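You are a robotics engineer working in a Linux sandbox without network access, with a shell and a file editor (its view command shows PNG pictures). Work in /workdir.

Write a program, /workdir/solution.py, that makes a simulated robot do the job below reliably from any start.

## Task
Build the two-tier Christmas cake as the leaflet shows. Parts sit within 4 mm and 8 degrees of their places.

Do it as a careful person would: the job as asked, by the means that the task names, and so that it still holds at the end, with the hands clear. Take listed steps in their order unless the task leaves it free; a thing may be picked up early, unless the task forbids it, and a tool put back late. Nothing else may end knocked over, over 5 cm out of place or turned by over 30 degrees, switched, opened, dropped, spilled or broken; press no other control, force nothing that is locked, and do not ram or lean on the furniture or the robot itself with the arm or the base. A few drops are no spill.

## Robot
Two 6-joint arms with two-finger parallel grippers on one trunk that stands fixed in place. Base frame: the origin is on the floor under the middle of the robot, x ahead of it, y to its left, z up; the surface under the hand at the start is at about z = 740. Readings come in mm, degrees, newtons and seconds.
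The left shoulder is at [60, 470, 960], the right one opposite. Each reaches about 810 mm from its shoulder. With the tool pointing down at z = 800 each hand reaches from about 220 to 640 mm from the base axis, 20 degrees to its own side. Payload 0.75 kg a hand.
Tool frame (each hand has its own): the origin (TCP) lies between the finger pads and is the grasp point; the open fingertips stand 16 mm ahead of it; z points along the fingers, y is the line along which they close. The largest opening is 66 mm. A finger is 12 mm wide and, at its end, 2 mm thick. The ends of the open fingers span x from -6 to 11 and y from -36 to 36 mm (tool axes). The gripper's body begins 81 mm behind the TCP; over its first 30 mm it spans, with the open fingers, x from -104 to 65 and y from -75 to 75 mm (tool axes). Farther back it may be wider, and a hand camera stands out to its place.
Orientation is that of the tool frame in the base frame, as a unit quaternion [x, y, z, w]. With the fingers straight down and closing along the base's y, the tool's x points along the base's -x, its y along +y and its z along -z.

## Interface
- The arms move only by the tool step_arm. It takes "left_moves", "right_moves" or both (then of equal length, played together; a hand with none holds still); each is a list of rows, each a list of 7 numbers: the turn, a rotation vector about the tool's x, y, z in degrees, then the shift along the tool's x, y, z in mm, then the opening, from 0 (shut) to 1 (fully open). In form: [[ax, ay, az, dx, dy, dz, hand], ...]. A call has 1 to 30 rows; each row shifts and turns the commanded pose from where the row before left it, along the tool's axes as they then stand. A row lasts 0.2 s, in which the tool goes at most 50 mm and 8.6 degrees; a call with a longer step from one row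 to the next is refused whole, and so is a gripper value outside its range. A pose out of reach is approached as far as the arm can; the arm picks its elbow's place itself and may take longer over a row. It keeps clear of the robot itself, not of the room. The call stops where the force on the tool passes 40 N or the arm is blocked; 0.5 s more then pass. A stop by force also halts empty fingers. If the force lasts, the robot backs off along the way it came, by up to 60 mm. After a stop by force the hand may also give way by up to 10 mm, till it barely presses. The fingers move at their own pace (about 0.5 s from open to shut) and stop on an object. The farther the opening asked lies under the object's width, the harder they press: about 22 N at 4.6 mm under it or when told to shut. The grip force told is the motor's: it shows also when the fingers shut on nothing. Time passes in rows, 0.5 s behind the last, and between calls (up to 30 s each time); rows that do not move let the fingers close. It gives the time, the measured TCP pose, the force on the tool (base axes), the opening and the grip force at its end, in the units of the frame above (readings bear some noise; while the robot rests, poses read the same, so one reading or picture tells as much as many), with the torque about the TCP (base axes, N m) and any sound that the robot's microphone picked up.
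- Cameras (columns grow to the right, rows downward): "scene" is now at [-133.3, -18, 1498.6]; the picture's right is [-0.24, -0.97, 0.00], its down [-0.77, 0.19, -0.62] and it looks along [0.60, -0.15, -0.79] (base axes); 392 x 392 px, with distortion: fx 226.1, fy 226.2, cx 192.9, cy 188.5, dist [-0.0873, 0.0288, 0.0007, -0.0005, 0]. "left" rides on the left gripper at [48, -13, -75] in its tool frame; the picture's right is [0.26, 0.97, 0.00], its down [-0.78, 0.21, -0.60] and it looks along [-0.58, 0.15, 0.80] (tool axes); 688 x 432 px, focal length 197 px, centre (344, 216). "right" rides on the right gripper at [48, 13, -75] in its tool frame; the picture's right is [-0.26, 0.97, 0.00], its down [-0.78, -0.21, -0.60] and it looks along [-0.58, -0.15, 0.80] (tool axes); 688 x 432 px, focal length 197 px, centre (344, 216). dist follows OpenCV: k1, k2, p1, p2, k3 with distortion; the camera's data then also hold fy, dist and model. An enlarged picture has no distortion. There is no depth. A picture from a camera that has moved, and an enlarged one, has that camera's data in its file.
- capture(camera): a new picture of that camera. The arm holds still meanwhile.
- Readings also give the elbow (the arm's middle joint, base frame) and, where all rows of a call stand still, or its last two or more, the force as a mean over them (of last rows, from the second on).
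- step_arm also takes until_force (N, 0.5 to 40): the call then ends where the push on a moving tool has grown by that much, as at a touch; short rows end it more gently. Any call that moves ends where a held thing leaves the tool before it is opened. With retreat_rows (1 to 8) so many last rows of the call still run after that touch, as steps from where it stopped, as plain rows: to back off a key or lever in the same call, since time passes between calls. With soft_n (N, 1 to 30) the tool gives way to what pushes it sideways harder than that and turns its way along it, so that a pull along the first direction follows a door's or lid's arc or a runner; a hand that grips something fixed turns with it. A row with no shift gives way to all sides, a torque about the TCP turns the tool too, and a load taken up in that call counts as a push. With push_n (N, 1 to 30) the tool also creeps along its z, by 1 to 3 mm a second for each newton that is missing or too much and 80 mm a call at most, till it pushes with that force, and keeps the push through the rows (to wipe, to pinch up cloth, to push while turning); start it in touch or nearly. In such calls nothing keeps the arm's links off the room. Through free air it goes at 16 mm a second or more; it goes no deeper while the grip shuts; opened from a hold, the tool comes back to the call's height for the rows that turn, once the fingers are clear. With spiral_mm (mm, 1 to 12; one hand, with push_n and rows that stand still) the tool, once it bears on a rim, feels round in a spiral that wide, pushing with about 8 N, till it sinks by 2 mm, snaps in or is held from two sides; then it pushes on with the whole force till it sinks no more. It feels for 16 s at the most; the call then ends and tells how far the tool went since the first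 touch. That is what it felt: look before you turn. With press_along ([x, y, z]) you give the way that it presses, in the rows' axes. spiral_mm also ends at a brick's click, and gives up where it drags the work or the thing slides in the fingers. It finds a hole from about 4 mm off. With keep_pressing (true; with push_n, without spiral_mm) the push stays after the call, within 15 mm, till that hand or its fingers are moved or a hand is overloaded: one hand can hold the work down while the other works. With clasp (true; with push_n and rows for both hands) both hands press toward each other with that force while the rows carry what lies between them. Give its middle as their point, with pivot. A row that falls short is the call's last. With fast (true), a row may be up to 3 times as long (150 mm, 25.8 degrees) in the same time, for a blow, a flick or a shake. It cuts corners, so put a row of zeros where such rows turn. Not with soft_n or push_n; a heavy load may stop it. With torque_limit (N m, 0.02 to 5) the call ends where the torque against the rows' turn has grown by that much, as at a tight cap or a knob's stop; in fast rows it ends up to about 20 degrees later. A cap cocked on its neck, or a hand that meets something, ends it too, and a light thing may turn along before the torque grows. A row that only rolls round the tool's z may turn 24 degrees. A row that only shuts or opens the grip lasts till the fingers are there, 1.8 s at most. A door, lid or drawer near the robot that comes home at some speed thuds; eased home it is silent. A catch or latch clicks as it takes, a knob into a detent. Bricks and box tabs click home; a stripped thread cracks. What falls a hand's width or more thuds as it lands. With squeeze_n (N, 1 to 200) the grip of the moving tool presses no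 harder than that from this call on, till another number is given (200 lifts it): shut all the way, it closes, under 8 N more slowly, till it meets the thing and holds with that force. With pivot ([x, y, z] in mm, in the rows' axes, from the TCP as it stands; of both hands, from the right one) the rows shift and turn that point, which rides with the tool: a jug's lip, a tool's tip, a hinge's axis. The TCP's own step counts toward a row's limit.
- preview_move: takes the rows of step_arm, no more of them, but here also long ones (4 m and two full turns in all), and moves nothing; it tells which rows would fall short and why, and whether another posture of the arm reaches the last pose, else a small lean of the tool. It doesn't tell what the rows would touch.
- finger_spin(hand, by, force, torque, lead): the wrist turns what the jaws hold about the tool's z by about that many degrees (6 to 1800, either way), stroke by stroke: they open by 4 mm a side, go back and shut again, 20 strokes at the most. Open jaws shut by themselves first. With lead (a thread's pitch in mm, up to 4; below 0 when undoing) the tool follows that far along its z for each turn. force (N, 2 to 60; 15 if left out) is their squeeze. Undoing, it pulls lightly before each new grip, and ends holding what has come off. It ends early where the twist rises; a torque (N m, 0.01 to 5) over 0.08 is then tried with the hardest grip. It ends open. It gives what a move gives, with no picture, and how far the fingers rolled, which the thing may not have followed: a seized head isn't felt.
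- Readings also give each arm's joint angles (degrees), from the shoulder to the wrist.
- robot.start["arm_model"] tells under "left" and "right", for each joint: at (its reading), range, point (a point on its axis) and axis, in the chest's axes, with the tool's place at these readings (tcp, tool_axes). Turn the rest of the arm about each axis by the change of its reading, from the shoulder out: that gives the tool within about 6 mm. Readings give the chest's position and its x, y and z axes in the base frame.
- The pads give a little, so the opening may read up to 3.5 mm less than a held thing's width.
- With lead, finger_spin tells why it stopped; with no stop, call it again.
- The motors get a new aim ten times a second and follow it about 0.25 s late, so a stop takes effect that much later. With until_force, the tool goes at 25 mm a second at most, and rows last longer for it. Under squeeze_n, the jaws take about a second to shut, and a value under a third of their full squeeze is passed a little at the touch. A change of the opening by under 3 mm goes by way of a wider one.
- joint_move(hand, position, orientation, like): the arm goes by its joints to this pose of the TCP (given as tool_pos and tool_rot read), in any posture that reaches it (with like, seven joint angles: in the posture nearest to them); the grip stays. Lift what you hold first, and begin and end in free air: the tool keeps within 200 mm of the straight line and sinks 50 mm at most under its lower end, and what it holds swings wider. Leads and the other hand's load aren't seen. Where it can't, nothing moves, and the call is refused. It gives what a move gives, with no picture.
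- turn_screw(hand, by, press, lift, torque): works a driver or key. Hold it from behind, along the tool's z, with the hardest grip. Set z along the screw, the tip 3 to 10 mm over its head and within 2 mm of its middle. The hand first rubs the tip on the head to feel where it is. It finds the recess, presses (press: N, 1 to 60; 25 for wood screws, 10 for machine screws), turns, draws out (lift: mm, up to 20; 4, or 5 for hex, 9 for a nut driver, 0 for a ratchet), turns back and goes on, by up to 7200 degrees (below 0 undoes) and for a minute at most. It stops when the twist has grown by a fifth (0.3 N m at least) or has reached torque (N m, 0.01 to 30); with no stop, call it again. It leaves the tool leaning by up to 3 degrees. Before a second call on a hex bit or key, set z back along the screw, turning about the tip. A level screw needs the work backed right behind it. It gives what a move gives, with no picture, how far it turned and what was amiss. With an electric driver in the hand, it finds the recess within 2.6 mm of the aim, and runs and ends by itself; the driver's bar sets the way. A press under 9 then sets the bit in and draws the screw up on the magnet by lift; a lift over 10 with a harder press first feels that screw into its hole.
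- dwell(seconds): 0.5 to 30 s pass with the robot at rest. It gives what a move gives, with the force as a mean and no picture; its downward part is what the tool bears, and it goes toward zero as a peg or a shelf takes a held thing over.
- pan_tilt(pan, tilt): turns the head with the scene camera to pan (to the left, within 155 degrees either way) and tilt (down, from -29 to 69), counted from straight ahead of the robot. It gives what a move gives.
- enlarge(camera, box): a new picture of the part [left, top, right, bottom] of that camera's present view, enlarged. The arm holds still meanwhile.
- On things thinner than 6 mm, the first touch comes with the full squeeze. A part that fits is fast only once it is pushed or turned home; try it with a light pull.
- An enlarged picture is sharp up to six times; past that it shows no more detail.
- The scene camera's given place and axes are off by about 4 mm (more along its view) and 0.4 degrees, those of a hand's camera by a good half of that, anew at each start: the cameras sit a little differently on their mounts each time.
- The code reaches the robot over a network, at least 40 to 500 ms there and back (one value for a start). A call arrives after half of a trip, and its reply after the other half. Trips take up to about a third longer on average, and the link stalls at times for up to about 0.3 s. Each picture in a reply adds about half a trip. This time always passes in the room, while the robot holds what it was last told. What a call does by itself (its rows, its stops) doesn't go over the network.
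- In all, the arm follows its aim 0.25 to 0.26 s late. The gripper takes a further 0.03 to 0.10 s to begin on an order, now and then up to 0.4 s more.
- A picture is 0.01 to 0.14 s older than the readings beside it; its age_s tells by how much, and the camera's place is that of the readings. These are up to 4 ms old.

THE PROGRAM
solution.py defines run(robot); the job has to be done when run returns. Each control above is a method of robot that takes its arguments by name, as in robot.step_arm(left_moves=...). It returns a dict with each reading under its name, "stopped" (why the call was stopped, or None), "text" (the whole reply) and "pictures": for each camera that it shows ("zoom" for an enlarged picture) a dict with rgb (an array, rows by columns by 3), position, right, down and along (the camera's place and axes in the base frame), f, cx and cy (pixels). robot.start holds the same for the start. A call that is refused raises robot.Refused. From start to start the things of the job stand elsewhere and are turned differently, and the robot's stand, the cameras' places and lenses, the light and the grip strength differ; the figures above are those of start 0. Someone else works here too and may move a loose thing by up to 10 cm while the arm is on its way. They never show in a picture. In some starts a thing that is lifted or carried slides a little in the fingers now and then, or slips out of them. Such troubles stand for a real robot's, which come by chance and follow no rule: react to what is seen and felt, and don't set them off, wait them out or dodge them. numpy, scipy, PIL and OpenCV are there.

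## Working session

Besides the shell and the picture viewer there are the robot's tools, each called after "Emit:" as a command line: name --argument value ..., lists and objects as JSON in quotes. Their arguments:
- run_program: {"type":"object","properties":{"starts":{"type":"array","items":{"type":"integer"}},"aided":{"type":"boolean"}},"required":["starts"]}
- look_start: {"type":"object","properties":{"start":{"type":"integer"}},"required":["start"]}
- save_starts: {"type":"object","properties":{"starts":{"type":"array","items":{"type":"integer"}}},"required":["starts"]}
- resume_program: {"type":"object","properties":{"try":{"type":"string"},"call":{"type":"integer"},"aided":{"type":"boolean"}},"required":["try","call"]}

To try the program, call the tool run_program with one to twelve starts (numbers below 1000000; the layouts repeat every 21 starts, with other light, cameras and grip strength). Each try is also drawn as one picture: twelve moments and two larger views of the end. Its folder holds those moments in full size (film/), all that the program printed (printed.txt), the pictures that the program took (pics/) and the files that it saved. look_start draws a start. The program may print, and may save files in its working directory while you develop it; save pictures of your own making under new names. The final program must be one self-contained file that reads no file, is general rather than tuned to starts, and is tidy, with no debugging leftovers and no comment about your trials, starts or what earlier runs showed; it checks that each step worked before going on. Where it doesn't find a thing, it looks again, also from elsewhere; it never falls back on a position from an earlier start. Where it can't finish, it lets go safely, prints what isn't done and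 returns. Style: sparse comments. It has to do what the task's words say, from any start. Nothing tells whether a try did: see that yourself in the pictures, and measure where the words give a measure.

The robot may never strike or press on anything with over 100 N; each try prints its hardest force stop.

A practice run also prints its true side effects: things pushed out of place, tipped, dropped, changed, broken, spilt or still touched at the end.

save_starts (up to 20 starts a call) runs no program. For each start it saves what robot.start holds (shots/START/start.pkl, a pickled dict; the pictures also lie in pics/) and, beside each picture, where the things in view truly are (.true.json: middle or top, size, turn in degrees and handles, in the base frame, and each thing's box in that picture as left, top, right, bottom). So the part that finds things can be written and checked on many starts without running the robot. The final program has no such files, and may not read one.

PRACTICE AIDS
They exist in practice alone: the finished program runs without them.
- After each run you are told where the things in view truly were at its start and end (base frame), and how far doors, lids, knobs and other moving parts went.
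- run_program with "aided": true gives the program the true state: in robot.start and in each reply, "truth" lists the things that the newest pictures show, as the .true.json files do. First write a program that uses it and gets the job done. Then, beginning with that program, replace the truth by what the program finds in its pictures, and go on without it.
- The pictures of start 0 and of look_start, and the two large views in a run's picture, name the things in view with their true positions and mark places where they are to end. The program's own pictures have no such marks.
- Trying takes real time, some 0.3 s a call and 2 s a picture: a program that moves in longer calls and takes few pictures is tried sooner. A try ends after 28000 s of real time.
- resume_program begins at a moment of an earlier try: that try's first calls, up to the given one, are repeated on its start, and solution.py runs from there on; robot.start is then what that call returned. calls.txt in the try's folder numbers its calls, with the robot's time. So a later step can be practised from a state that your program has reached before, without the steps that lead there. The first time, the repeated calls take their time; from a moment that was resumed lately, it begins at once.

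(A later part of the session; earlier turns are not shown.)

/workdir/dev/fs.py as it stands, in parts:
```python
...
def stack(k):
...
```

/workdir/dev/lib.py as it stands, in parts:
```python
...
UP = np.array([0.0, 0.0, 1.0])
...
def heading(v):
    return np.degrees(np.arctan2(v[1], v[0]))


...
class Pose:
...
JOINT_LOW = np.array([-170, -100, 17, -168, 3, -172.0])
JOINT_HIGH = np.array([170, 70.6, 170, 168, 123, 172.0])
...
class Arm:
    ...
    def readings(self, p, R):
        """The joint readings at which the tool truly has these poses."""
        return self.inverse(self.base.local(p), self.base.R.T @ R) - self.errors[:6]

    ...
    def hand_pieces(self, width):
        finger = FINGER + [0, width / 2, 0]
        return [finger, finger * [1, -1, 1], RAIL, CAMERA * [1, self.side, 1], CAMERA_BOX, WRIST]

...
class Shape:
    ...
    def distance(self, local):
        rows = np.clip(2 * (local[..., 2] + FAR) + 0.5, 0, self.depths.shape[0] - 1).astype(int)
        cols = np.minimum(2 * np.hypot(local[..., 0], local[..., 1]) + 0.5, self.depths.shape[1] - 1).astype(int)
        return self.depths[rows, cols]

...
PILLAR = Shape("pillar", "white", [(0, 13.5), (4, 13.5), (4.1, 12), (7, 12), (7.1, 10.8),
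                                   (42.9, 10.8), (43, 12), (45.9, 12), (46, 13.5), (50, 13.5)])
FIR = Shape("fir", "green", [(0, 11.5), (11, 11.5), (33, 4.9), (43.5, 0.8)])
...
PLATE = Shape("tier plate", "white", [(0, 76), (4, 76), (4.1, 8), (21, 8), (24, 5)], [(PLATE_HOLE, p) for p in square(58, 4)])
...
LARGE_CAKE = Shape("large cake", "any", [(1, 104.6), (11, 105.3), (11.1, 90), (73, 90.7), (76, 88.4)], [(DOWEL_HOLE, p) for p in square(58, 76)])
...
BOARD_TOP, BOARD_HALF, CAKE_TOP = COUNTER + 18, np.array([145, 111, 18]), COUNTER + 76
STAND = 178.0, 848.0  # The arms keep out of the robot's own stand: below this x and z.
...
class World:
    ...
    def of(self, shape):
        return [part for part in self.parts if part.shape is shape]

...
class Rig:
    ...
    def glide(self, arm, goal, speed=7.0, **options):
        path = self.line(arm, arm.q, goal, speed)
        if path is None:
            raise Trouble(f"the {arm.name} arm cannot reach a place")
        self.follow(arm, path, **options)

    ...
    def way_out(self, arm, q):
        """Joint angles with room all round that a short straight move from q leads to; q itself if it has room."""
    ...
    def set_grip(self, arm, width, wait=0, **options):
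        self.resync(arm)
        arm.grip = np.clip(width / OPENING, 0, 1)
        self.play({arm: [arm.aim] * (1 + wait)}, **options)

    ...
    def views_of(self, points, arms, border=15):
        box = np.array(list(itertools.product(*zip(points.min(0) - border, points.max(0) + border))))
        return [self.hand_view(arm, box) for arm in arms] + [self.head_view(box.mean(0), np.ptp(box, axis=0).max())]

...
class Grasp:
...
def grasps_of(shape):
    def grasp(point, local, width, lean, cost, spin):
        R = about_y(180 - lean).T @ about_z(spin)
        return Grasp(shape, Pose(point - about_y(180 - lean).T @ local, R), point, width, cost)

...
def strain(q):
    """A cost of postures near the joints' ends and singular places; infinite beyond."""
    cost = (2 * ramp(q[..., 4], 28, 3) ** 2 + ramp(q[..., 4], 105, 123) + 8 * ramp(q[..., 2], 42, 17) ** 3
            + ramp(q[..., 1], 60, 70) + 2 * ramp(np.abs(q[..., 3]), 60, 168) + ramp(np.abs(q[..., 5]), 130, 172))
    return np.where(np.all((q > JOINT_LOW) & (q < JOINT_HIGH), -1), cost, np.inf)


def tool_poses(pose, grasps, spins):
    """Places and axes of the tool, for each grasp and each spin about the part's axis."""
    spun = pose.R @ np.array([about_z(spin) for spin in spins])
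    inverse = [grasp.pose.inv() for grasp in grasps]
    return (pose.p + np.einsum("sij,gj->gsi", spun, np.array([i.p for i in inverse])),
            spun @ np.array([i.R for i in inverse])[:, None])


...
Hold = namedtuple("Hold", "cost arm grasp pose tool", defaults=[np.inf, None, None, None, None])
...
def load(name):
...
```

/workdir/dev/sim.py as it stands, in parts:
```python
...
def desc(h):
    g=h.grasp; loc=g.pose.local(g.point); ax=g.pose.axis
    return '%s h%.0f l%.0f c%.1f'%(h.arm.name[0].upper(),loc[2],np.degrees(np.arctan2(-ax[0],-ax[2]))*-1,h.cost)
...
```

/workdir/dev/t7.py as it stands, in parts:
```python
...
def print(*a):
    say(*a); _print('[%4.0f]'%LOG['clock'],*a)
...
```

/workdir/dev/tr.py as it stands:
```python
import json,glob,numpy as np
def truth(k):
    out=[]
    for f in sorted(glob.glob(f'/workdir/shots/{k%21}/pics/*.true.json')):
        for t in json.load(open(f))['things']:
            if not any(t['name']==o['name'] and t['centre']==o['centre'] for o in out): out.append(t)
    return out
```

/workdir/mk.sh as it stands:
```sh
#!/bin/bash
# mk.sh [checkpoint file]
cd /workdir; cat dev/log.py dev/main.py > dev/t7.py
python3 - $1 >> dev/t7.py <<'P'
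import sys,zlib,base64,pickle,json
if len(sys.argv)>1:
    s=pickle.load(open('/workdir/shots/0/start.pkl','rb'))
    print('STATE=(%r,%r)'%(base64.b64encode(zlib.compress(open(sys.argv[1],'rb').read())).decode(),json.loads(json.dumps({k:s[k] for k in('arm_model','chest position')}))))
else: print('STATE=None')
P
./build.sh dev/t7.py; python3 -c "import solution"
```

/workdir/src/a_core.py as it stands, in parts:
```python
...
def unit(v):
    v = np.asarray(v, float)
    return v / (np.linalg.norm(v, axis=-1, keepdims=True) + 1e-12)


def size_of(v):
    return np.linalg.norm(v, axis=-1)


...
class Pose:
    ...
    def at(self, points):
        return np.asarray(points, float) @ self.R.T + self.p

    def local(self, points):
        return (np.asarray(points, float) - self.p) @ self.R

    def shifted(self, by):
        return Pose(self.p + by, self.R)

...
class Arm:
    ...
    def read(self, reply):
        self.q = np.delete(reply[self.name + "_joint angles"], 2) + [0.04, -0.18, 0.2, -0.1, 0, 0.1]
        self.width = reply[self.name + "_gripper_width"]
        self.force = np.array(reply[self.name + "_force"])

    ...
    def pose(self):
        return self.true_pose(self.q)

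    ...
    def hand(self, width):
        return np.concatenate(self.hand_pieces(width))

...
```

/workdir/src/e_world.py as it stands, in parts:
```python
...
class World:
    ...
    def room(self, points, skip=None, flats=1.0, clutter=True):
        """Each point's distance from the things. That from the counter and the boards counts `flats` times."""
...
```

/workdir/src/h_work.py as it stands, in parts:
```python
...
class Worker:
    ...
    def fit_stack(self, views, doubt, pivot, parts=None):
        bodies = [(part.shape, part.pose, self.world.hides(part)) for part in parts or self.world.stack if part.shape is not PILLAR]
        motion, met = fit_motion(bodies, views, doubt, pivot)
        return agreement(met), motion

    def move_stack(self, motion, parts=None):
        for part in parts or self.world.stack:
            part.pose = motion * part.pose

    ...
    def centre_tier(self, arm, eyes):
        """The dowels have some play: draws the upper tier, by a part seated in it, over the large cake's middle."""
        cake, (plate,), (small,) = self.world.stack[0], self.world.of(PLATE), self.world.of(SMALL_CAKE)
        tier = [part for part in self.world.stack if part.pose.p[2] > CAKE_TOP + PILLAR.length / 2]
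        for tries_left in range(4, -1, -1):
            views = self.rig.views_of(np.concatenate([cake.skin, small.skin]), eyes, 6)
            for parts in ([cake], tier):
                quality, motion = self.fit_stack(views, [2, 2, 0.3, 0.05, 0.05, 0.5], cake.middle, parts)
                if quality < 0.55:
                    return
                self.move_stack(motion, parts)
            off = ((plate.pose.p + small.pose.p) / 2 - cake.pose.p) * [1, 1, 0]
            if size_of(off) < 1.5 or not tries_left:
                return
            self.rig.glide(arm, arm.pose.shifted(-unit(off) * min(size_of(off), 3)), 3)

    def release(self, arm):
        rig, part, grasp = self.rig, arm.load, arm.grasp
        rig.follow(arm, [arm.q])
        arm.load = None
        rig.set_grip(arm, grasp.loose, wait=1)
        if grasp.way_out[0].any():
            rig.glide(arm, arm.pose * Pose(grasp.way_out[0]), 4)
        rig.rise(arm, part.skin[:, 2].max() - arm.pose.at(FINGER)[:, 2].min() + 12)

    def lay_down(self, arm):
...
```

```bash
cd /workdir && cat src/y_job.py src/z_main.py
```

```text
# ---------------------------------------------------------------- the job

DOWEL_DEPTH, CANDLE_DEPTH = 60, 16.5
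COUNTS = {PLATE: 1, SMALL_CAKE: 1, DOWEL: 4, CANDLE: 4, FIR: 4, PILLAR: 4}


class Job:
    def __init__(self, robot):
        self.world = World()
        self.rig = Rig(robot, self.world)
        self.worker = Worker(self.rig)
        self.surveys = 0

    def loose(self, shape):
        return [part for part in self.world.of(shape) if part.seat is None]

    def holder(self):
        return next((arm for arm in self.rig.arms if arm.load), None)

    def survey(self, views=None, least=0.42):
        """Finds everything anew, each time from other places. A part must be seen at `least` so well."""
        world, rig = self.world, self.rig
        for arm in rig.arms:
            rig.park(arm)
            arm.grip = 1.0
        views = (views or rig.head_survey()) + rig.overhead_survey(25 * (self.surveys % 3))
        self.surveys += 1
        if len(world.boards) < 2:
            world.find_boards(views)
        if not world.parts:
            world.find_disc(LARGE_CAKE, views)
        if not world.parts:
            return
        self.worker.find_stack(views)
        world.parts = [part for part in world.parts if part in world.stack
                       or self.worker.refit(part, best_views(views, part.middle), doubt_of(part), 0.5)]
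        for shape, count in COUNTS.items():
            missing = count - len(world.of(shape))
            if missing and shape.marks:
                world.find_disc(shape, views)
            elif missing:
                world.find_parts(shape, views, missing, least)
        world.find_clutter(views)

    def prepare(self):
        self.survey(self.rig.calibrate(), 0.55)
        while len(self.world.parts) <= sum(COUNTS.values()) and self.surveys < 3:
            self.survey(least=0.5)
        if not self.world.parts:
            raise Trouble("the large cake was not found")

    def advance(self, seat):
        """Takes a part one leg farther on its way to the seat."""
        planner, arm = Planner(self.rig, seat), self.holder()
        if arm is None:
            parts, place = self.loose(seat.shape), Part(seat.shape, seat.pose)
            cost, part, hold = planner.pick([part for part in parts if part.overlaps(place)] or parts)
            if not np.isfinite(cost):
                raise Lost(f"no {seat.shape.name} can be reached")
            return self.worker.take(part, hold)
        way = planner.way_on(arm)
        if not np.isfinite(way.cost):
            raise Trouble(f"no way to bring the {seat.shape.name} to its place")
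        if way.kind == "hand over":
            return self.worker.hand_over(way.hold, way.taker)
        return self.worker.put(way.hold, seat if way.kind == "seat" else None)

    def recover(self, trouble, seat, again):
        """Frees the load, if there still is one, and looks for what was lost. If it fails `again`, it is set down."""
        rig, arm, lost = self.rig, self.holder(), isinstance(trouble, Lost)
        if arm:
            rig.set_grip(arm, 0, wait=9)
            self.worker.lift(arm)
            if arm.width < 3:
                self.world.parts.remove(arm.load)
                arm.load, lost = None, True
            elif again:
                self.worker.lay_down(arm)
                lost = True
            elif lost:
                rig.park(rig.other(arm))
                rig.go(arm, arm.pose.shifted(unit((arm.shoulder - arm.pose.p) * [1, 1, 0]) * 150 + UP * 30))
                self.worker.find_stack(rig.head_survey())
        if lost and self.holder() is None:
            self.survey()
            if len(self.world.of(seat.shape)) < COUNTS[seat.shape]:
                self.world.parts.append(Part(seat.shape, seat.pose))
                part = self.world.parts[-1]
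                if self.worker.stands(part, self.worker.inspect_anew(part.skin), seat):
                    part.seat, seat.part = seat, part
                else:
                    self.world.parts.pop()

    def fill(self, seats):
        """Fills the seats, those far from the right shoulder first, and gives their parts."""
        for seat in sorted(seats, key=lambda seat: -size_of(seat.pose.p - self.rig.right.shoulder)):
            troubles, loaded = 0, 0
            for _ in range(40):
                if seat.part or troubles > 8:
                    break
                try:
                    self.advance(seat)
                except Trouble as trouble:
                    print(f"trying again: {trouble}")
                    troubles, loaded = troubles + 1, loaded + 1 if self.holder() else 0
                    with contextlib.suppress(Trouble):
                        self.recover(trouble, seat, loaded > 2)
            if not seat.part:
                raise Trouble(f"a {seat.shape.name} could not be put in its place")
        return [seat.part for seat in seats]

    def upset(self, seats):
        """Looks the seats over and frees those whose parts no longer stand right."""
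        points, doubtful = np.concatenate([seat.part.skin for seat in seats]), seats
        for _ in range(2):
            if doubtful:
                views = self.worker.inspect_anew(points)
                doubtful = [seat for seat in doubtful if not self.worker.stands(seat.part, views, seat)]
            points = doubtful[0].part.skin if doubtful else None
        for seat in doubtful:
            seat.part.seat = seat.part = None
        return doubtful

    def build(self):
        self.prepare()
        cake = self.world.stack[0]
        tip = CAKE_TOP - DOWEL_DEPTH + DOWEL.length
        plate_top = CAKE_TOP + PILLAR.length + 4
        small_top = plate_top + SMALL_CAKE.length
        dowels = self.fill([Seat(DOWEL, [cake], hole.p, CAKE_TOP - DOWEL_DEPTH, DOWEL_DEPTH) for _, hole in LARGE_CAKE.marks])
        self.fill([Seat(PILLAR, [dowel], UP * DOWEL.length, CAKE_TOP, tip - CAKE_TOP) for dowel in dowels])
        plate, = self.fill([Seat(PLATE, dowels, UP * DOWEL.length, plate_top - 4, tip - plate_top + 4)])
        small, = self.fill([Seat(SMALL_CAKE, [plate], UP * PLATE.length, plate_top, PLATE.length - 4)])
        firs = [Seat(FIR, [dowel], UP * DOWEL.length, plate_top, tip - plate_top) for dowel in dowels]
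        candles = [Seat(CANDLE, [small], hole.p, small_top - CANDLE_DEPTH, CANDLE_DEPTH) for _, hole in SMALL_CAKE.marks]
        for _ in range(3):
            self.fill(firs)
            self.fill(candles)
            if not self.upset(firs + candles):
                return
            self.survey()

    def stand_down(self):
        """Sets down what is held and takes the hands clear."""
        for arm in sorted(self.rig.arms, key=lambda arm: arm.load is None):
            with contextlib.suppress(Trouble):
                if arm.load:
                    self.worker.lay_down(arm)
                self.rig.park(arm)

    def report(self):
        left = {shape.name: count - sum(part.seat is not None for part in self.world.of(shape)) for shape, count in COUNTS.items()}
        missing = ", ".join(f"{count} {name}" for name, count in left.items() if count)
        print(f"not in place: {missing}" if missing else "the cake is built")


def run(robot):
    job = Job(robot)
    try:
        job.build()
    except Trouble as trouble:
        print(f"stopping: {trouble}")
    job.stand_down()
    job.report()
```

```bash
cd /workdir && sed -n '/\[ 77[0-9]\]/,/\[10[0-2][0-9]\]/p' runs/026_start97/log.txt | grep -v " st " | cut -c1-170 | sed 's/  */ /g' | head -70; ls runs/026_start97 | grep -v "^fit_\|^view_\|^ck_\|^world_"
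```

```text
[ 775] glide right miss [ 0.9 -0.4 0.1] force [ 1. -0.1 0.7] q2 99 q4 50
[ 775] fit 360 pillar (held) [ 501.9 -224. 815.8] d [-0.1 0. 0.3] rot [0.1 0.3 0. ] tilt 0.3 met [0.42 0.67 nan]
[ 775] release right
[ 780] set_grip right 33 -> 32.7
[ 782] fit 366 pillar [ 502. -224.2 816. ] d [-0.8 -0.3 -0.4] rot [-1.1 -1.1 0. ] tilt 1.4 met [0.47 0.53 0.1 ]
[ 782] stands True pillar off [ 0.2 -0.3 0. ] tilt 1.4
[ 782] CHECKPOINT 586 seated 8
[ 782] take tier plate tilt 0 right h16 lean0 az-2 c0.0 at [ 527. -476. 758.]
[ 794] set_grip right 30 -> 29.5
[ 800] fit 367 tier plate [ 526.4 -476. 758.4] d [-0.3 -0.3 0.1] rot [-0. -0. -0.] tilt 0.0 met [0.97 0.88]
[ 802] glide right miss [-2.7 -0.3 -0.7] force [ 0.2 0.3 -0.3] q2 90 q4 54
[ 802] fit 368 tier plate [ 526.4 -476.1 758.4] d [-0. -0.2 -0. ] rot [-0. -0. 0.] tilt 0.0 met [0.99 0.88]
[ 804] glide right miss [0. 1. 0.9] force [-4.4 -0.2 -1.5] q2 90 q4 54
[ 804] fit 369 tier plate [ 526.5 -476. 758.4] d [ 0.2 0.2 -0. ] rot [-0. 0. -0.] tilt 0.0 met [0.98 0.87]
[ 807] set_grip right 0 -> 15.3
[ 809] fit 370 tier plate (held) [ 527.9 -475.6 786.5] d [ 0.9 0.3 -1. ] rot [0. 0.1 0. ] tilt 0.2 met [0.81 0.75]
[ 809] put SEAT right h17 lean0 az126 c0.0 at [ 542. -183. 866.]
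[ 814] STOPPED stopped in row 19 (right hand): the held thing left the tool; the commanded pose is now the measured one
[ 814] trying again: the right arm stopped: stopped in row 19 (right hand): the held thing left the tool; the commanded pose is now the measured one
[ 818] set_grip right 0 -> 0.0
[ 856] survey [('large cake', [542, -182, 778], 0), ('small cake', [369, -158, 765], 0), ('candle', [390, 156, 776], 3), ('candle', [390, 104, 776], 3), ('candle', [392, 
[ 856] CHECKPOINT 639 seated 8
[ 856] take tier plate tilt 0 right h17 lean30 az51 c0.0 at [ 532. -389. 758.]
[ 862] set_grip right 30 -> 29.9
[ 866] fit 371 tier plate [ 531.3 -389.5 758.3] d [-0.2 -0.7 0.1] rot [ 0. -0. -0.] tilt 0.0 met [0.92 0.82]
[ 869] glide right miss [-0.3 -0.6 0.7] force [ 2.9 -1.6 -2.3] q2 107 q4 31
[ 869] fit 372 tier plate [ 531.4 -389.5 758.3] d [ 0. -0.1 0. ] rot [-0. -0. -0.1] tilt 0.0 met [0.9 0.85]
[ 871] glide right miss [-0.5 -0.5 -0.1] force [ 3. -0.9 -1.6] q2 107 q4 31
[ 871] fit 373 tier plate [ 531.4 -389.5 758.4] d [0. 0. 0.1] rot [-0. -0. 0.] tilt 0.0 met [0.91 0.85]
[ 873] set_grip right 0 -> 15.0
[ 876] fit 374 tier plate (held) [ 530.1 -389.4 786.9] d [ 1.1 1.4 -0.3] rot [ 0.2 0.1 -0.2] tilt 0.2 met [0.67 0.74]
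[ 876] put SEAT right h17 lean30 az-34 c3.0 at [ 542. -182. 866.]
[ 879] STOPPED stopped in row 9 (right hand): the held thing left the tool; the commanded pose is now the measured one
[ 879] trying again: the right arm stopped: stopped in row 9 (right hand): the held thing left the tool; the commanded pose is now the measured one
[ 882] set_grip right 0 -> 0.0
[ 922] survey [('large cake', [542, -182, 777], 0), ('small cake', [369, -159, 765], 0), ('candle', [390, 156, 776], 3), ('candle', [389, 104, 776], 3), ('candle', [391, 
[ 922] CHECKPOINT 690 seated 8
[ 922] take tier plate tilt 0 right h17 lean30 az49 c0.0 at [ 526. -389. 758.]
[ 927] set_grip right 30 -> 29.9
[ 932] fit 375 tier plate [ 527.7 -388.8 758.1] d [1.2 0.1 0. ] rot [ 0. 0. -0.2] tilt 0.0 met [0.08 0.08]
[ 932] trying again: a tier plate is not where it was
[ 969] survey [('large cake', [542, -182, 777], 0), ('small cake', [369, -159, 765], 0), ('candle', [390, 155, 776], 3), ('candle', [390, 103, 776], 4), ('candle', [392, 
[ 969] CHECKPOINT 725 seated 8
[ 969] take tier plate tilt 0 right h17 lean30 az41 c0.0 at [ 511. -459. 758.]
[ 974] set_grip right 30 -> 29.9
[ 978] fit 376 tier plate [ 510.8 -459.7 758.3] d [ 0.1 -0.3 0. ] rot [-0. -0. -0.1] tilt 0.0 met [0.91 0.88]
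[ 980] glide right miss [-1.3 0.1 -1.5] force [ 1.3 1. -1.8] q2 117 q4 31
[ 982] glide right miss [-0. -0.5 -0.6] force [ 3.9 0.6 -1.7] q2 117 q4 31
[ 984] glide right miss [1.1 1.2 0.4] force [ 2.6 0.1 -1.3] q2 114 q4 28
[ 984] fit 377 tier plate [ 510.8 -459.7 758.3] d [-0. 0. 0.] rot [-0. -0. 0.] tilt 0.0 met [0.89 0.91]
[ 986] set_grip right 0 -> 14.7
[ 988] fit 378 tier plate (held) [ 511.5 -462.8 786.7] d [-0.6 -0.2 -1. ] rot [-0. -0.1 -0.1] tilt 0.6 met [0.64 0.8 ]
[ 988] put SEAT right h18 lean30 az46 c6.0 at [ 542. -182. 866.]
[1000] glide right miss [-1.2 -0.7 -2.6] force [ 5.1 2.1 -0.7] q2 85 q4 42
calls.txt
film
film.png
log.txt
pics
printed.txt
solution.py
```

```bash
cd /workdir && python - <<'P'
p='src/h_work.py'; s=open(p).read()
a=s.index("        for tries_left in range(4, -1, -1):")
b=s.index("    def release(self, arm):")
s=s[:a]+'''        before, extra = np.zeros(3), 0
        for within in (1.0, 1.2, 1.3, 1.4, 1.5, 1.7, 2.0, np.inf):
            views = self.rig.views_of(np.concatenate([cake.skin, small.skin]), eyes, 6)
            for parts in ([cake], tier):
                quality, motion = self.fit_stack(views, [2, 2, 0.3, 0.05, 0.05, 0.5], cake.middle, parts)
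                if quality < 0.55:
                    return
                self.move_stack(motion, parts)
            off = ((plate.pose.p + 2 * small.pose.p) / 3 - cake.pose.p) * [1, 1, 0]
            if size_of(off) < within:
                return
            before, extra = off, min(extra + 2, 6) if size_of(off - before) < 0.5 else 0
            self.rig.glide(arm, arm.pose.shifted(-unit(off) * (min(size_of(off), 3) + extra)), 3)

'''+s[b:]
s=s.replace('''        arm.load = None
        rig.set_grip(arm, grasp.loose, wait=1)
''','''        arm.load = None
        # As wide as there is room for, lest a finger catch under a pillar's rim.
        widths = [grasp.loose + more for more in (18, 13, 8, 4) if part.shape is PILLAR
                  and self.world.room(arm.pose.at(arm.hand(grasp.loose + more)), part).min() > 5]
        rig.set_grip(arm, max(widths, default=grasp.loose), wait=1)
''')
open(p,'w').write(s)
P
grep -n "def hand" -A12 src/a_core.py; grep -n "def room" -A32 src/e_world.py
```

```text
272:    def hand_pieces(self, width):
273-        finger = FINGER + [0, width / 2, 0]
274-        return [finger, finger * [1, -1, 1], RAIL, CAMERA * [1, self.side, 1], CAMERA_BOX, WRIST]
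275-
276:    def hand(self, width):
277-        return np.concatenate(self.hand_pieces(width))
278-
279-    def pieces(self, q):
280-        """Points on the fingers, the rest of the hand and the forearm."""
281-        elbow, wrist, _ = self.links(q)
282-        pose, square = self.true_pose(q), np.concatenate([np.eye(3), -np.eye(3)]) * 42
283-        forearm = (np.linspace(wrist, elbow, 8)[:, None] + square).reshape(-1, 3)
284-        return [pose.at(piece) for piece in self.hand_pieces(self.width)] + [forearm]
285-
286-    def body(self, q):
287-        load = [(self.true_pose(q) * self.grasp.pose).at(self.load.shape.skin)] if self.load else []
288-        return np.concatenate(self.pieces(q) + load)
92:    def room(self, points, skip=None, flats=1.0, clutter=True):
93-        """Each point's distance from the things. That from the counter and the boards counts `flats` times."""
94-        flat = points.reshape(-1, 3)
95-        x, y, z = np.ascontiguousarray(flat.T)
96-        room = z - COUNTER
97-        low = np.flatnonzero(z < BOARD_TOP + FAR)
98-        for pose in self.boards:
99-            out = np.abs(pose.local(flat[low])) - BOARD_HALF
100-            room[low] = np.minimum(room[low], size_of(np.maximum(out, 0)) + np.minimum(out.max(1), 0))
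101-        room = np.minimum(room * flats, FAR)
102-        for part in self.parts:
103-            if part is not skip:
104-                skin = part.skin
105-                a, b = skin.min(0) - FAR, skin.max(0) + FAR
106-                near = np.flatnonzero((z < b[2]) & (y > a[1]) & (y < b[1]) & (x > a[0]) & (x < b[0]))
107-                if len(near):
108-                    room[near] = np.minimum(room[near], part.shape.distance(part.pose.local(flat[near])))
109-        if clutter:
110-            room = np.minimum(room, np.hypot(np.maximum(x - STAND[0], 0), np.maximum(z - STAND[1], 0)))
111-        if clutter and self.clutter is not None:
112-            cell = [np.clip((v - c) / VOXEL + 0.5, 0, n - 1).astype(int) for v, c, n in zip((x, y, z), VOXEL_CORNER, VOXEL_COUNT)]
113-            room = np.minimum(room, self.clutter[tuple(cell)])
114-        return room.reshape(points.shape[:-1])
115-
116-    def hides(self, skip=None):
117-        def hidden(points, eye):
118-            steps = np.r_[0:30:3, 30:190:5]
119-            rays = points[:, None] + unit(eye - points)[:, None] * steps[:, None]
120-            return (self.room(rays, skip, clutter=False) < np.minimum(steps / 15 - 0.9, 1.2)).any(1)
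121-
122-        return hidden
123-
124-    def ground(self, xy):
```

```bash
cd /workdir && python - <<'P'
p='src/h_work.py'; s=open(p).read()
a=s.index("        # As wide as there is room for")
b=s.index("        if grasp.way_out[0].any():")
s=s[:a]+'''        rig.set_grip(arm, self.widest(arm, part, grasp.loose) if part.shape is PILLAR else grasp.loose, wait=1)
'''+s[b:]
s=s.replace('''    def release(self, arm):
''','''    def widest(self, arm, part, least):
        """The opening at which the fingers rise past the part's rim with the most play that there is room for."""
        for width in least + np.array([18, 13, 8, 4]):
            fingers = arm.pose.at(np.concatenate(arm.hand_pieces(width)[:2]))
            if all(self.world.room(fingers + UP * height, part, flats=2.5).min() > 5 for height in (0, 15, 30)):
                return width
        return least

    def release(self, arm):
''')
open(p,'w').write(s)
P
./mk.sh && cd dev && timeout 550 python fake.py 6 2>&1 | tail -15
```

```text
    self.grip(part, hold, lambda: self.check(part, rig.views_of(part.skin, [arm])))
    ~~~~~~~~~^^^^^^^^^^^^^^^^^^^^^^^^^^^^^^^^^^^^^^^^^^^^^^^^^^^^^^^^^^^^^^^^^^^^^^
  File "/workdir/dev/fake.py", line 59, in grip
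    def grip(s,part,hold,look): f.want[hold.arm.name]=hold.grasp.width; return g(s,part,hold,look)
                                                                               ~^^^^^^^^^^^^^^^^^^
  File "/workdir/dev/lib.py", line 1521, in grip
    look()
    ~~~~^^
  File "/workdir/dev/lib.py", line 1556, in <lambda>
    self.grip(part, hold, lambda: self.check(part, rig.views_of(part.skin, [arm])))
                                  ~~~~~~~~~~^^^^^^^^^^^^^^^^^^^^^^^^^^^^^^^^^^^^^^
  File "/workdir/dev/lib.py", line 1445, in check
    light = ramp(sample(views[0].soft, views[0].project(part.skin)).mean(), 8, 30)
                        ^^^^^^^^^^^^^
AttributeError: 'types.SimpleNamespace' object has no attribute 'soft'
```

```bash
cd /workdir/dev && grep -n "SimpleNamespace" fake.py | head -5
```

```text
50:    def view(cam,pose): return types.SimpleNamespace(camera=cam,pose=pose,f=500,shows=lambda p:np.ones(np.shape(p)[:-1],bool))
```

```bash
cd /workdir/dev && sed -i 's/pose=pose,f=500,shows=/pose=pose,f=500,soft=np.full((50,50,3),80,np.float32),project=lambda p:np.full(np.shape(p)[:-1]+(2,),20.),shows=/' fake.py && timeout 570 python fake.py 6 2>&1 | tail -15
```

```text
trying again: no fir can be reached
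trying again: no fir can be reached
trying again: no fir can be reached
trying again: no fir can be reached
trying again: no fir can be reached
trying again: no fir can be reached
trying again: no fir can be reached
trying again: no fir can be reached
trying again: no fir can be reached
GAVE UP a fir could not be put in its place
not in place: 4 candle, 1 fir
6 calls 282 pics 374 t 1009 cpu 45
```

```bash
cd /workdir/dev && cat u6.py; sed -n 1,48p fake.py; grep -o "('fir', \[6[0-9]*, -[0-9]*, [0-9]*\]" ../runs/026_start27/log.txt | sort | uniq -c; ls ../runs | grep -E "_start(6|27)$"
```

```text
from fs import *
for k in range(21):
    w0=world_of(k); w,rig,seats,fill=stack(k); out=[]
    for p,p0 in zip(w.of(FIR),w0.of(FIR)):
        r=[]
        for W,P in ((w0,p0),(w,p)):
            h=min((h for arm in rig.arms for h in holds(W,arm,P,P.pose,grasps_of(FIR),30,taking=True)),key=lambda h:h.cost+h.grasp.cost); r.append(h)
        if r[1].cost+r[1].grasp.cost>6:
            h=r[1]; out.append('%s before %s after %s room %s'%(p.pose.p.round(),desc(r[0]),desc(h),np.array([w.room(x,p).min() for x in h.arm.pieces(h.arm.joints_for(h.tool))]).round()))
    if out: print(k,*out,flush=True)
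"""Control-flow test: kinematic robot, perfect vision."""
import sys,types,os,pickle,traceback
sys.path.insert(0,'/workdir/dev')
import lib
from lib import *
from sim import world_of,st,desc
class Ref(Exception): pass
class Fake:
    Refused=Ref
    def __init__(s): s.start=st; s.calls=0; s.pics=0; s.t=0
    def bind(s,rig):
        s.rig=rig; s.q={a.name:a.q.copy() for a in rig.arms}; s.cmd={a.name:a.forward(a.q) for a in rig.arms}; s.w={a.name:66 for a in rig.arms}; s.want={}
    def reply(s):
        r=dict(stopped=None,clock=s.t)
        for n in s.q:
            r[n+'_joint angles']=np.insert(s.q[n]-[0.04,-0.18,0.2,-0.1,0,0.1],2,0); r[n+'_gripper_width']=s.w[n]; r[n+'_force']=[0,0,0]
        s.calls+=1; return r
    def drive(s,a,aim):
        l=a.learnt; a.learnt=l*0; lo,hi=a.edges(s.q[a.name]); a.learnt=l
        s.q[a.name]=np.clip(s.q[a.name],aim-hi,aim-lo)
    def step_arm(s,left_moves=None,right_moves=None,**k):
        for a,rows in zip(s.rig.arms,(left_moves,right_moves)):
            for r in rows or []:
                if size_of(r[:3])>8.6 or size_of(r[3:6])>50: raise Ref('row steps farther')
                s.cmd[a.name]=s.cmd[a.name]*Pose(r[3:6],turn(r[:3])); c=s.cmd[a.name]; aim=a.inverse(c.p,c.R)
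                if not np.isfinite(aim).all(): print('  !! out of reach'); continue
                s.drive(a,aim); s.w[a.name]=r[6]*66 if r[6]>0 else s.want.get(a.name,0)
        s.t+=0.2*len(left_moves or right_moves)+0.7
        return s.reply()
    def joint_move(s,hand,position,like,orientation):
        a=getattr(s.rig,hand); q=np.delete(like,2); s.cmd[hand]=a.forward(q); s.drive(a,q); s.t+=1.5; return s.reply()
def main(k,ck=None):
    f=Fake(); job=Job(f); w=world_of(k%21); job.world.__dict__.update(w.__dict__); w=job.world; rig=job.rig
    for p in w.parts: p.seat=None
    if ck:
        d=load(ck); w.parts=[]
        for s,pose,seated in d['parts']: w.parts.append(Part(s,pose)); w.parts[-1].seat=seated or None
        w.boards=d['boards']; w.clutter=d['clutter'].astype(float)
        for a,x in zip(rig.arms,d['arms']): a.__dict__.update(x)
        adv=Job.advance
        def advance(self,seat):
            for p in w.parts:
                if p.seat is True and p.shape is seat.shape and size_of(p.pose.p-seat.pose.p)<8: p.seat,seat.part=seat,p; return
            adv(self,seat)
        job.advance=types.MethodType(advance,job)
    f.bind(rig)
    if not w.of(PLATE):
        COUNTS[PLATE]=1
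      7 ('fir', [661, -46, 762]
      5 ('fir', [662, -46, 762]
020_start6
021_start6
022_start6
023_start6
024_start6
026_start27
```

```bash
cd /workdir/dev && cat fs.py | head -40; grep -n "def world_of" -A28 sim.py; tail -n 3 ../runs/02[0-4]_start6/printed.txt | cut -c1-150; grep -h "take fir" ../runs/02[0-4]_start6/log.txt | grep "66[0-9]\. *-4" | cut -c1-150
```

```text
from sim import *
import lib
def stack(k):
    w=world_of(k); rig=Rig(types.SimpleNamespace(start=st),w); cake=w.of(LARGE_CAKE)[0]
    def fill(seats):
        for seat in seats:
            loose=[p for p in w.of(seat.shape) if p.seat is None]
            part=loose[0] if loose else Part(seat.shape,seat.pose); part.pose=seat.pose; part.seat=seat; seat.part=part
            if not loose: w.parts.append(part)
        return [s.part for s in seats]
    dowels=fill([Seat(DOWEL,[cake],m.p,816-DEPTH,DEPTH) for _,m in LARGE_CAKE.marks])
    fill([Seat(PILLAR,[d],UP*128,816,128-DEPTH) for d in dowels])
    plate,=fill([Seat(PLATE,dowels,UP*128,866,15)])
    small,=fill([Seat(SMALL_CAKE,[plate],UP*24,870,20)])
    return w,rig,sorted([Seat(FIR,[d],UP*128,870,14) for d in dowels],key=lambda s:-size_of(s.pose.p-rig.right.shoulder)),fill
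if __name__=='__main__':
  lib.PINCHES[FIR]=[(TIP,12,23,range(0,100,5),0)]
  gs=grasps_of(FIR)
  for k in map(int,sys.argv[1].split(',')):
    w,rig,seats,fill=stack(k); print(k,w.stack[0].pose.p.round())
    for seat in seats:
        line=''
        for H in (12,16,20,23,28,33):
            hs=[cheapest(holds(w,arm,Part(FIR,MEETING),seat.pose.shifted(UP*(H-12)),gs,28-(H-12)),None) for arm in rig.arms]
            line+=' |%d '%H+' '.join('%s%.0f:%.1f'%(h.arm.name[0].upper(),angle_between(-h.grasp.pose.axis,UP),h.cost) for h in hs if np.isfinite(h.cost))
        print('  ',(seat.pose.p-w.stack[0].pose.p)[:2].round(),line); fill([seat])
6:def world_of(k):
7-    if os.path.exists(f'w{k}.pkl'):
8-        w=load(f'w{k}.pkl')['world']
9-        w.misses=[]; w.phantoms=[]
10-        for p in w.parts: p.seat=None
11-        return w
12-    w=World(); T=truth(k)
13-    for t in T:
14-        s={'large':LARGE_CAKE,'dowel':DOWEL,'pillar':PILLAR,'fir':FIR,'candle':CANDLE}[[n for n in ('large','dowel','pillar','fir','candle') if n in t['name']][0]]
15-        R=about_z(t['yaw']+(45 if s is LARGE_CAKE else -90))@about_y(t['tilt'] if t['tilt']>20 else 0)
16-        w.parts.append(Part(s,Pose(np.array(t['centre'])-R[:,2]*s.length/2,R)))
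17-    c=w.of(CANDLE); w.parts.append(Part(CANDLE,c[2].pose.shifted(c[1].pose.p-c[0].pose.p)))
18-    d=np.mean([p.pose.p for p in w.of(DOWEL)],0); w.boards=[Pose([d[0]-105,d[1],740])]
19-    return w
20-def desc(h):
21-    g=h.grasp; loc=g.pose.local(g.point); ax=g.pose.axis
22-    return '%s h%.0f l%.0f c%.1f'%(h.arm.name[0].upper(),loc[2],np.degrees(np.arctan2(-ax[0],-ax[2]))*-1,h.cost)
23-def simulate(k,only=None):
24-    w=world_of(k); rig=Rig(types.SimpleNamespace(start=st),w); cake=w.of(LARGE_CAKE)[0]
25-    def fill(seats):
26-        out=[]
27-        for seat in sorted(seats,key=lambda s:-size_of(s.pose.p[:2]-rig.right.shoulder[:2])):
28-            loose=[p for p in w.of(seat.shape) if p.seat is None]; t=time.time()
29-            if not loose or (only and seat.shape.name not in only):
30-                part=loose[0] if loose else Part(seat.shape,seat.pose); part.pose=seat.pose; part.seat=seat; seat.part=part
31-                if not loose: w.parts.append(part)
32-                continue
33-            line=''
34-            for leg in range(4):
==> ../runs/020_start6/printed.txt <==
[1810] GAVE UP a fir could not be put in its place
[1810] not in place: 4 candle, 4 fir
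[1810] seated 10

==> ../runs/021_start6/printed.txt <==
    job=Job(Counted(robot)); w=job.world; rig=job.rig; k=job.worker
            ^^^^^^^
NameError: name 'Counted' is not defined

==> ../runs/022_start6/printed.txt <==
    c,_,p,h=min(opts,key=lambda o:o[:2]); arm=h.arm
            ~~~^^^^^^^^^^^^^^^^^^^^^^^^^
ValueError: min() iterable argument is empty

==> ../runs/023_start6/printed.txt <==
[ 331] SQ 2 left h21 lean-50 az-11 [21.1, 21.1, 21.1, 21.1, 21.1, 21.1, 21.1, 21.1] F 3.8 h 19.8>19.3 q 0.77 turn 0.3
[ 419] SQ 2 left h28 lean-40 az-16 [17.0, 17.0, 17.0, 17.0, 16.9, 16.9, 16.9, 16.9] F 3.4 h 26.4>26.8 q 0.82 turn 0.8
[ 459] T 2 left h21 lean20 az-0 c [19.5, 19.5] : stopped in row 11 (left hand): the held thing left the too

==> ../runs/024_start6/printed.txt <==
[ 393] no option 6
[ 468] SQ 6 4.0 right h12 lean40 a [21.5, 21.0, 21.0] h 12.3>14.9 turn 0.6
[ 524]   drop 24 off [ 0.3 -0.2 -0.9] tilt 1 False
```

```bash
cd /workdir/dev && cat > u7.py <<'P'
from fs import *
import glob
d=load(sorted(glob.glob('/workdir/runs/026_start27/ck_*.pkl'))[0])
w,rig,seats,fill=stack(6)
print([ (p.shape.name,p.pose.p.round()) for p in w.parts if p.shape in (FIR,LARGE_CAKE)], [b.p.round() for b in w.boards],[b.p.round() for b in d['boards']], STAND, BOARD_HALF, JOINT_LOW, JOINT_HIGH)
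print([(s.name,p.p.round(1)) for s,p,_ in d['parts'] if s.name in('fir','large cake')])
fir=max(w.of(FIR),key=lambda p:p.pose.p[0])
for name,pos in (('sim',fir.pose.p.copy()),('seen',np.array([661,-46,740.]))):
  fir.pose=Pose(pos)
  if name=='seen':
    w.boards=d['boards']; w.clutter=d['clutter'].astype(float)
    for a,x in zip(rig.arms,d['arms']): a.__dict__.update(x)
  print(name)
  for arm in rig.arms:
    for g in grasps_of(FIR):
        p,R=tool_poses(fir.pose,[g],np.arange(0,360,5)); p,R=p[0],R[0]
        stops=[p,p+R@g.way[0],p+UP*30]; q=arm.readings(np.array(stops),R); c=strain(q).max(0)
        ok=np.flatnonzero(np.isfinite(c))
        if len(ok):
            rooms=np.array([[min(w.room(piece@R[i].T+s[i],fir,flats=2.5).min() for s in stops[:2]) for piece in arm.hand_pieces(g.wide)] for i in ok])
            b=np.argmax(rooms.min(1)); i=ok[b]
            if rooms[b].min()>-6: print(' ',desc(Hold(c[i],arm,g)),'az %.0f'%heading(R[i][:,2]),'q',q[0,i].round(),'room',rooms[b].round(1))
P
python u7.py
```

```text
[('large cake', array([ 555., -223.,  740.])), ('fir', array([418., 173., 740.])), ('fir', array([331., 170., 740.])), ('fir', array([318.,  40., 740.])), ('fir', array([661., -47., 740.]))] [array([496.,  32., 740.]), array([ 484., -487.,  740.])] [array([496.,  34., 740.]), array([ 484., -485.,  740.])] (178.0, 848.0) [145 111  18] [-170. -100.   17. -168.    3. -172.] [170.   70.6 170.  168.  123.  172. ]
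[('large cake', array([ 555.2, -222.1,  739.7])), ('fir', array([330.9, 170.4, 740.2])), ('fir', array([318.4,  40.8, 740.2])), ('fir', array([417.4, 175.1, 740.3])), ('fir', array([661.5, -45.6, 740. ]))]
sim
  R h22 l45 c1.6 az 25 q [  38.   70.   38.  -19.   28. -154.] room [13.8  5.9 -1.5 30.   3.5  9.2]
  R h30 l-45 c1.1 az 30 q [36. 70. 37. -9. 29. 13.] room [26.3 22.6  0.5 23.3 30.   9.9]
  R h30 l45 c1.5 az 25 q [  38.   69.   39.  -19.   29. -154.] room [19.  25.9  0.  30.   3.5 10. ]
  R h30 l-51 c0.9 az 20 q [ 39.  69.  42. -38.  24.  48.] room [26.4 21.6  1.5 30.  30.  22.9]
  R h30 l51 c0.9 az 20 q [  39.   68.   45.  -42.   23. -128.] room [16.8 23.8 -4.5 30.  -2.7 16.9]
seen
  R h30 l-45 c1.2 az 30 q [ 38.  71.  35. -13.  31.   9.] room [25.9 23.1  1.5 24.3 30.  10.6]
  R h30 l45 c1.7 az 25 q [  39.   70.   38.  -22.   31. -158.] room [19.5 25.5  0.  30.   4.5 11. ]
  R h30 l-51 c0.9 az 20 q [ 40.  69.  41. -41.  26.  44.] room [26.2 22.2  1.5 30.  30.  23.9]
  R h30 l51 c0.9 az 20 q [  41.   68.   44.  -44.   25. -132.] room [17.7 23.6 -4.5 30.  -0.6 18. ]
```

```bash
cd /workdir/dev && grep -n "^RAIL\|^FINGER\|^CAMERA\|^WRIST\|^JOINT_\|def box\|def hull\|def block" -A3 ../src/a_core.py | head -60; python - <<'P'
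import pickle
s=pickle.load(open('/workdir/shots/0/start.pkl','rb'))
m=s['arm_model']['right']
print(m.keys() if hasattr(m,'keys') else type(m))
for j in (m['joints'] if 'joints' in m else m): print(j)
P
cat >> u7.py <<'P'
arm=rig.right
for g in grasps_of(FIR):
    if g.height>15:
        p,R=tool_poses(fir.pose,[g],np.arange(0,360,5)); p,R=p[0],R[0]
        for i in range(len(p)):
            q=arm.readings(p[i],R[i])
            if np.isfinite(q).all() and q[1]<75 and q[4]>3 and -20<heading(R[i][:,2])<50:
                pts=arm.hand(g.wide)@R[i].T+p[i]
                r={pp.shape.name:round(pp.shape.distance(pp.pose.local(pts)).min(),1) for pp in w.stack[:1]+w.of(PLATE)}
                parts=w.parts; w.parts=[]; r['flat']=round(w.room(pts,clutter=False).min(),1); r['clut']=round(w.room(pts,flats=100).min(),1); w.parts=parts
                if min(r.values())>-2: print(desc(Hold(0,arm,g)),'az %.0f'%heading(R[i][:,2]),q.round(1),{k:float(v) for k,v in r.items()})
P
python u7.py | tail -n +13
```

```text
182:JOINT_LOW = np.array([-170, -100, 17, -168, 3, -172.0])
183:JOINT_HIGH = np.array([170, 70.6, 170, 168, 123, 172.0])
184-# Joint offsets, base shift, base tilt, camera shift, camera turn: how far each may be off.
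185-ARM_DOUBT = np.array([1, 1, 1, 3, 3, 3, 3, 3, 2, 0.3, 0.3, 2.5, 2.5, 2.5, 0.25, 0.25, 0.25])
186-
--
188:def hull_points(sections, spacing):
189-    """Points on a solid given by its cross sections (z, x from, x to, y from, y to)."""
190-    sections, points = np.array(sections, float), []
191-    for a, b in zip(sections, sections[1:]):
--
199:FINGER = hull_points([(15.5, -1, 9, 0, 2), (0, -7, 13.5, 1.5, 9), (-20, -15, 19.5, 3.5, 17), (-42, -23.5, 26.5, 5.5, 26.5),
200-                      (-55, -27, 28, 6.5, 27), (-78, -20, 20, 7, 27)], lambda z: 7 - z / 6)
201:RAIL = hull_points([(-72, -11, 11, -75, 75), (-81, -21, 21, -75, 75), (-98, -31, 31, -75, 75), (-105, -31, 25, -75, 75)], lambda z: 19)
202:CAMERA = hull_points([(-69, 42, 58, 2, 24), (-80, 36, 62, 2, 24), (-90, 42, 58, 2, 24)], lambda z: 14)
203:CAMERA_BOX = hull_points([(-95.5, -103, -99, -21, 21), (-114, -111, -60, -21, 21), (-135, -78, -35, -21, 21)], lambda z: 18)
204:WRIST = hull_points([(-105, -40, 25, -28, 28), (-170, -36, 26, -30, 30), (-235, -36, 36, -38, 38)], lambda z: 26)
205-
206-
207-class Arm:
dict_keys(['at', 'range', 'point', 'axis', 'slides', 'tcp', 'tool_axes'])
at
range
point
axis
slides
tcp
tool_axes
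  R h30 l51 c0.9 az 20 q [  41.   68.   44.  -44.   25. -132.] room [17.7 23.6 -4.5 30.  -0.6 18. ]
R h22 l-45 c0.0 az 20 [ 39.9  74.5  28.7 -26.5  36.9  29.5] {'large cake': 4.0, 'tier plate': 25.9, 'flat': 3.9, 'clut': 30.0}
R h22 l-45 c0.0 az 25 [ 38.7  72.6  32.6 -20.5  32.9  20.5] {'large cake': 4.0, 'tier plate': 14.7, 'flat': 3.3, 'clut': 30.0}
R h22 l-45 c0.0 az 30 [ 37.5  71.6  34.7 -12.7  30.5   9.5] {'large cake': 4.0, 'tier plate': 5.7, 'flat': 3.1, 'clut': 30.0}
R h22 l-45 c0.0 az 35 [36.3 71.3 35.4 -3.7 29.6 -2.8] {'large cake': 5.7, 'tier plate': 4.5, 'flat': 2.9, 'clut': 30.0}
R h22 l-45 c0.0 az 40 [ 35.1  71.5  34.8   5.4  30.3 -15.3] {'large cake': 10.8, 'tier plate': 4.5, 'flat': 2.0, 'clut': 30.0}
R h22 l-45 c0.0 az 45 [ 33.8  72.5  32.9  13.4  32.6 -26.5] {'large cake': 14.0, 'tier plate': 4.5, 'flat': 1.4, 'clut': 30.0}
R h22 l-45 c0.0 az 50 [ 32.7  74.3  29.3  19.5  36.4 -35.6] {'large cake': 10.0, 'tier plate': 4.5, 'flat': 1.2, 'clut': 30.0}
R h22 l45 c0.0 az 20 [  40.1   72.5   34.   -28.6   34.  -147.9] {'large cake': -1.5, 'tier plate': 23.1, 'flat': 2.8, 'clut': 30.0}
R h22 l45 c0.0 az 25 [  38.9   70.9   37.2  -22.3   30.2 -157.4] {'large cake': -1.5, 'tier plate': 9.9, 'flat': 2.3, 'clut': 30.0}
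R h22 l-51 c0.0 az 40 [ 34.9  68.2  45.   13.7  17.9 -23.5] {'large cake': 3.0, 'tier plate': 0.0, 'flat': 1.8, 'clut': 30.0}
R h22 l-51 c0.0 az 45 [ 33.5  68.9  43.6  26.8  21.  -39.9] {'large cake': 8.0, 'tier plate': 0.0, 'flat': 0.9, 'clut': 30.0}
R h22 l-57 c0.0 az 45 [ 33.2  67.5  50.2  58.2  13.6 -71.4] {'large cake': 1.0, 'tier plate': -1.0, 'flat': 0.9, 'clut': 30.0}
R h30 l-45 c0.0 az 20 [ 39.9  73.4  29.4 -26.2  37.3  29.2] {'large cake': 12.0, 'tier plate': 24.1, 'flat': 11.5, 'clut': 30.0}
R h30 l-45 c0.0 az 25 [ 38.7  71.5  33.2 -20.3  33.4  20.3] {'large cake': 12.0, 'tier plate': 18.8, 'flat': 10.9, 'clut': 30.0}
R h30 l-45 c0.0 az 30 [ 37.5  70.6  35.2 -12.6  31.    9.3] {'large cake': 12.0, 'tier plate': 12.5, 'flat': 10.4, 'clut': 30.0}
R h30 l-45 c0.0 az 35 [36.3 70.2 35.9 -3.7 30.1 -2.9] {'large cake': 12.6, 'tier plate': 5.5, 'flat': 10.0, 'clut': 30.0}
R h30 l-45 c0.0 az 40 [ 35.1  70.5  35.4   5.3  30.8 -15.1] {'large cake': 15.9, 'tier plate': 1.0, 'flat': 9.7, 'clut': 30.0}
R h30 l-45 c0.0 az 45 [ 33.8  71.4  33.5  13.2  33.1 -26.2] {'large cake': 14.0, 'tier plate': -1.0, 'flat': 9.5, 'clut': 30.0}
R h30 l-45 c0.0 az 50 [ 32.7  73.2  29.9  19.3  36.8 -35.3] {'large cake': 10.0, 'tier plate': 0.0, 'flat': 9.0, 'clut': 30.0}
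R h30 l45 c0.0 az 15 [  41.3   74.    29.4  -32.4   39.5 -141.2] {'large cake': 6.1, 'tier plate': 24.0, 'flat': 11.0, 'clut': 30.0}
R h30 l45 c0.0 az 20 [  40.1   71.4   34.6  -28.3   34.4 -148.3] {'large cake': 6.1, 'tier plate': 24.4, 'flat': 10.6, 'clut': 30.0}
R h30 l45 c0.0 az 25 [  38.9   69.9   37.8  -22.    30.7 -157.8] {'large cake': 4.5, 'tier plate': 11.0, 'flat': 10.2, 'clut': 30.0}
R h30 l-51 c0.0 az 10 [ 42.9  74.5  30.3 -46.3  38.3  54.8] {'large cake': 2.0, 'tier plate': 24.4, 'flat': 11.6, 'clut': 30.0}
R h30 l-51 c0.0 az 15 [ 41.7  71.3  36.9 -44.9  31.8  51. ] {'large cake': 2.0, 'tier plate': 23.5, 'flat': 11.0, 'clut': 30.0}
R h30 l-51 c0.0 az 20 [ 40.4  69.3  41.1 -41.   26.3  44.2] {'large cake': 2.0, 'tier plate': 23.9, 'flat': 10.5, 'clut': 30.0}
R h30 l-51 c0.0 az 25 [ 39.1  67.9  43.9 -33.4  21.8  33.5] {'large cake': 2.0, 'tier plate': 10.6, 'flat': 10.2, 'clut': 30.0}
R h30 l-51 c0.0 az 30 [ 37.7  67.2  45.5 -21.   18.6  17.8] {'large cake': 2.0, 'tier plate': -1.0, 'flat': 9.8, 'clut': 30.0}
R h30 l-51 c0.0 az 35 [36.3 66.9 46.  -4.  17.3 -2.5] {'large cake': 2.0, 'tier plate': -1.0, 'flat': 9.4, 'clut': 30.0}
R h30 l-51 c0.0 az 40 [ 34.9  67.1  45.6  13.2  18.4 -23. ] {'large cake': 5.1, 'tier plate': -1.0, 'flat': 9.0, 'clut': 30.0}
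R h30 l-51 c0.0 az 45 [ 33.5  67.8  44.1  26.1  21.4 -39.2] {'large cake': 9.4, 'tier plate': -1.0, 'flat': 8.8, 'clut': 30.0}
```

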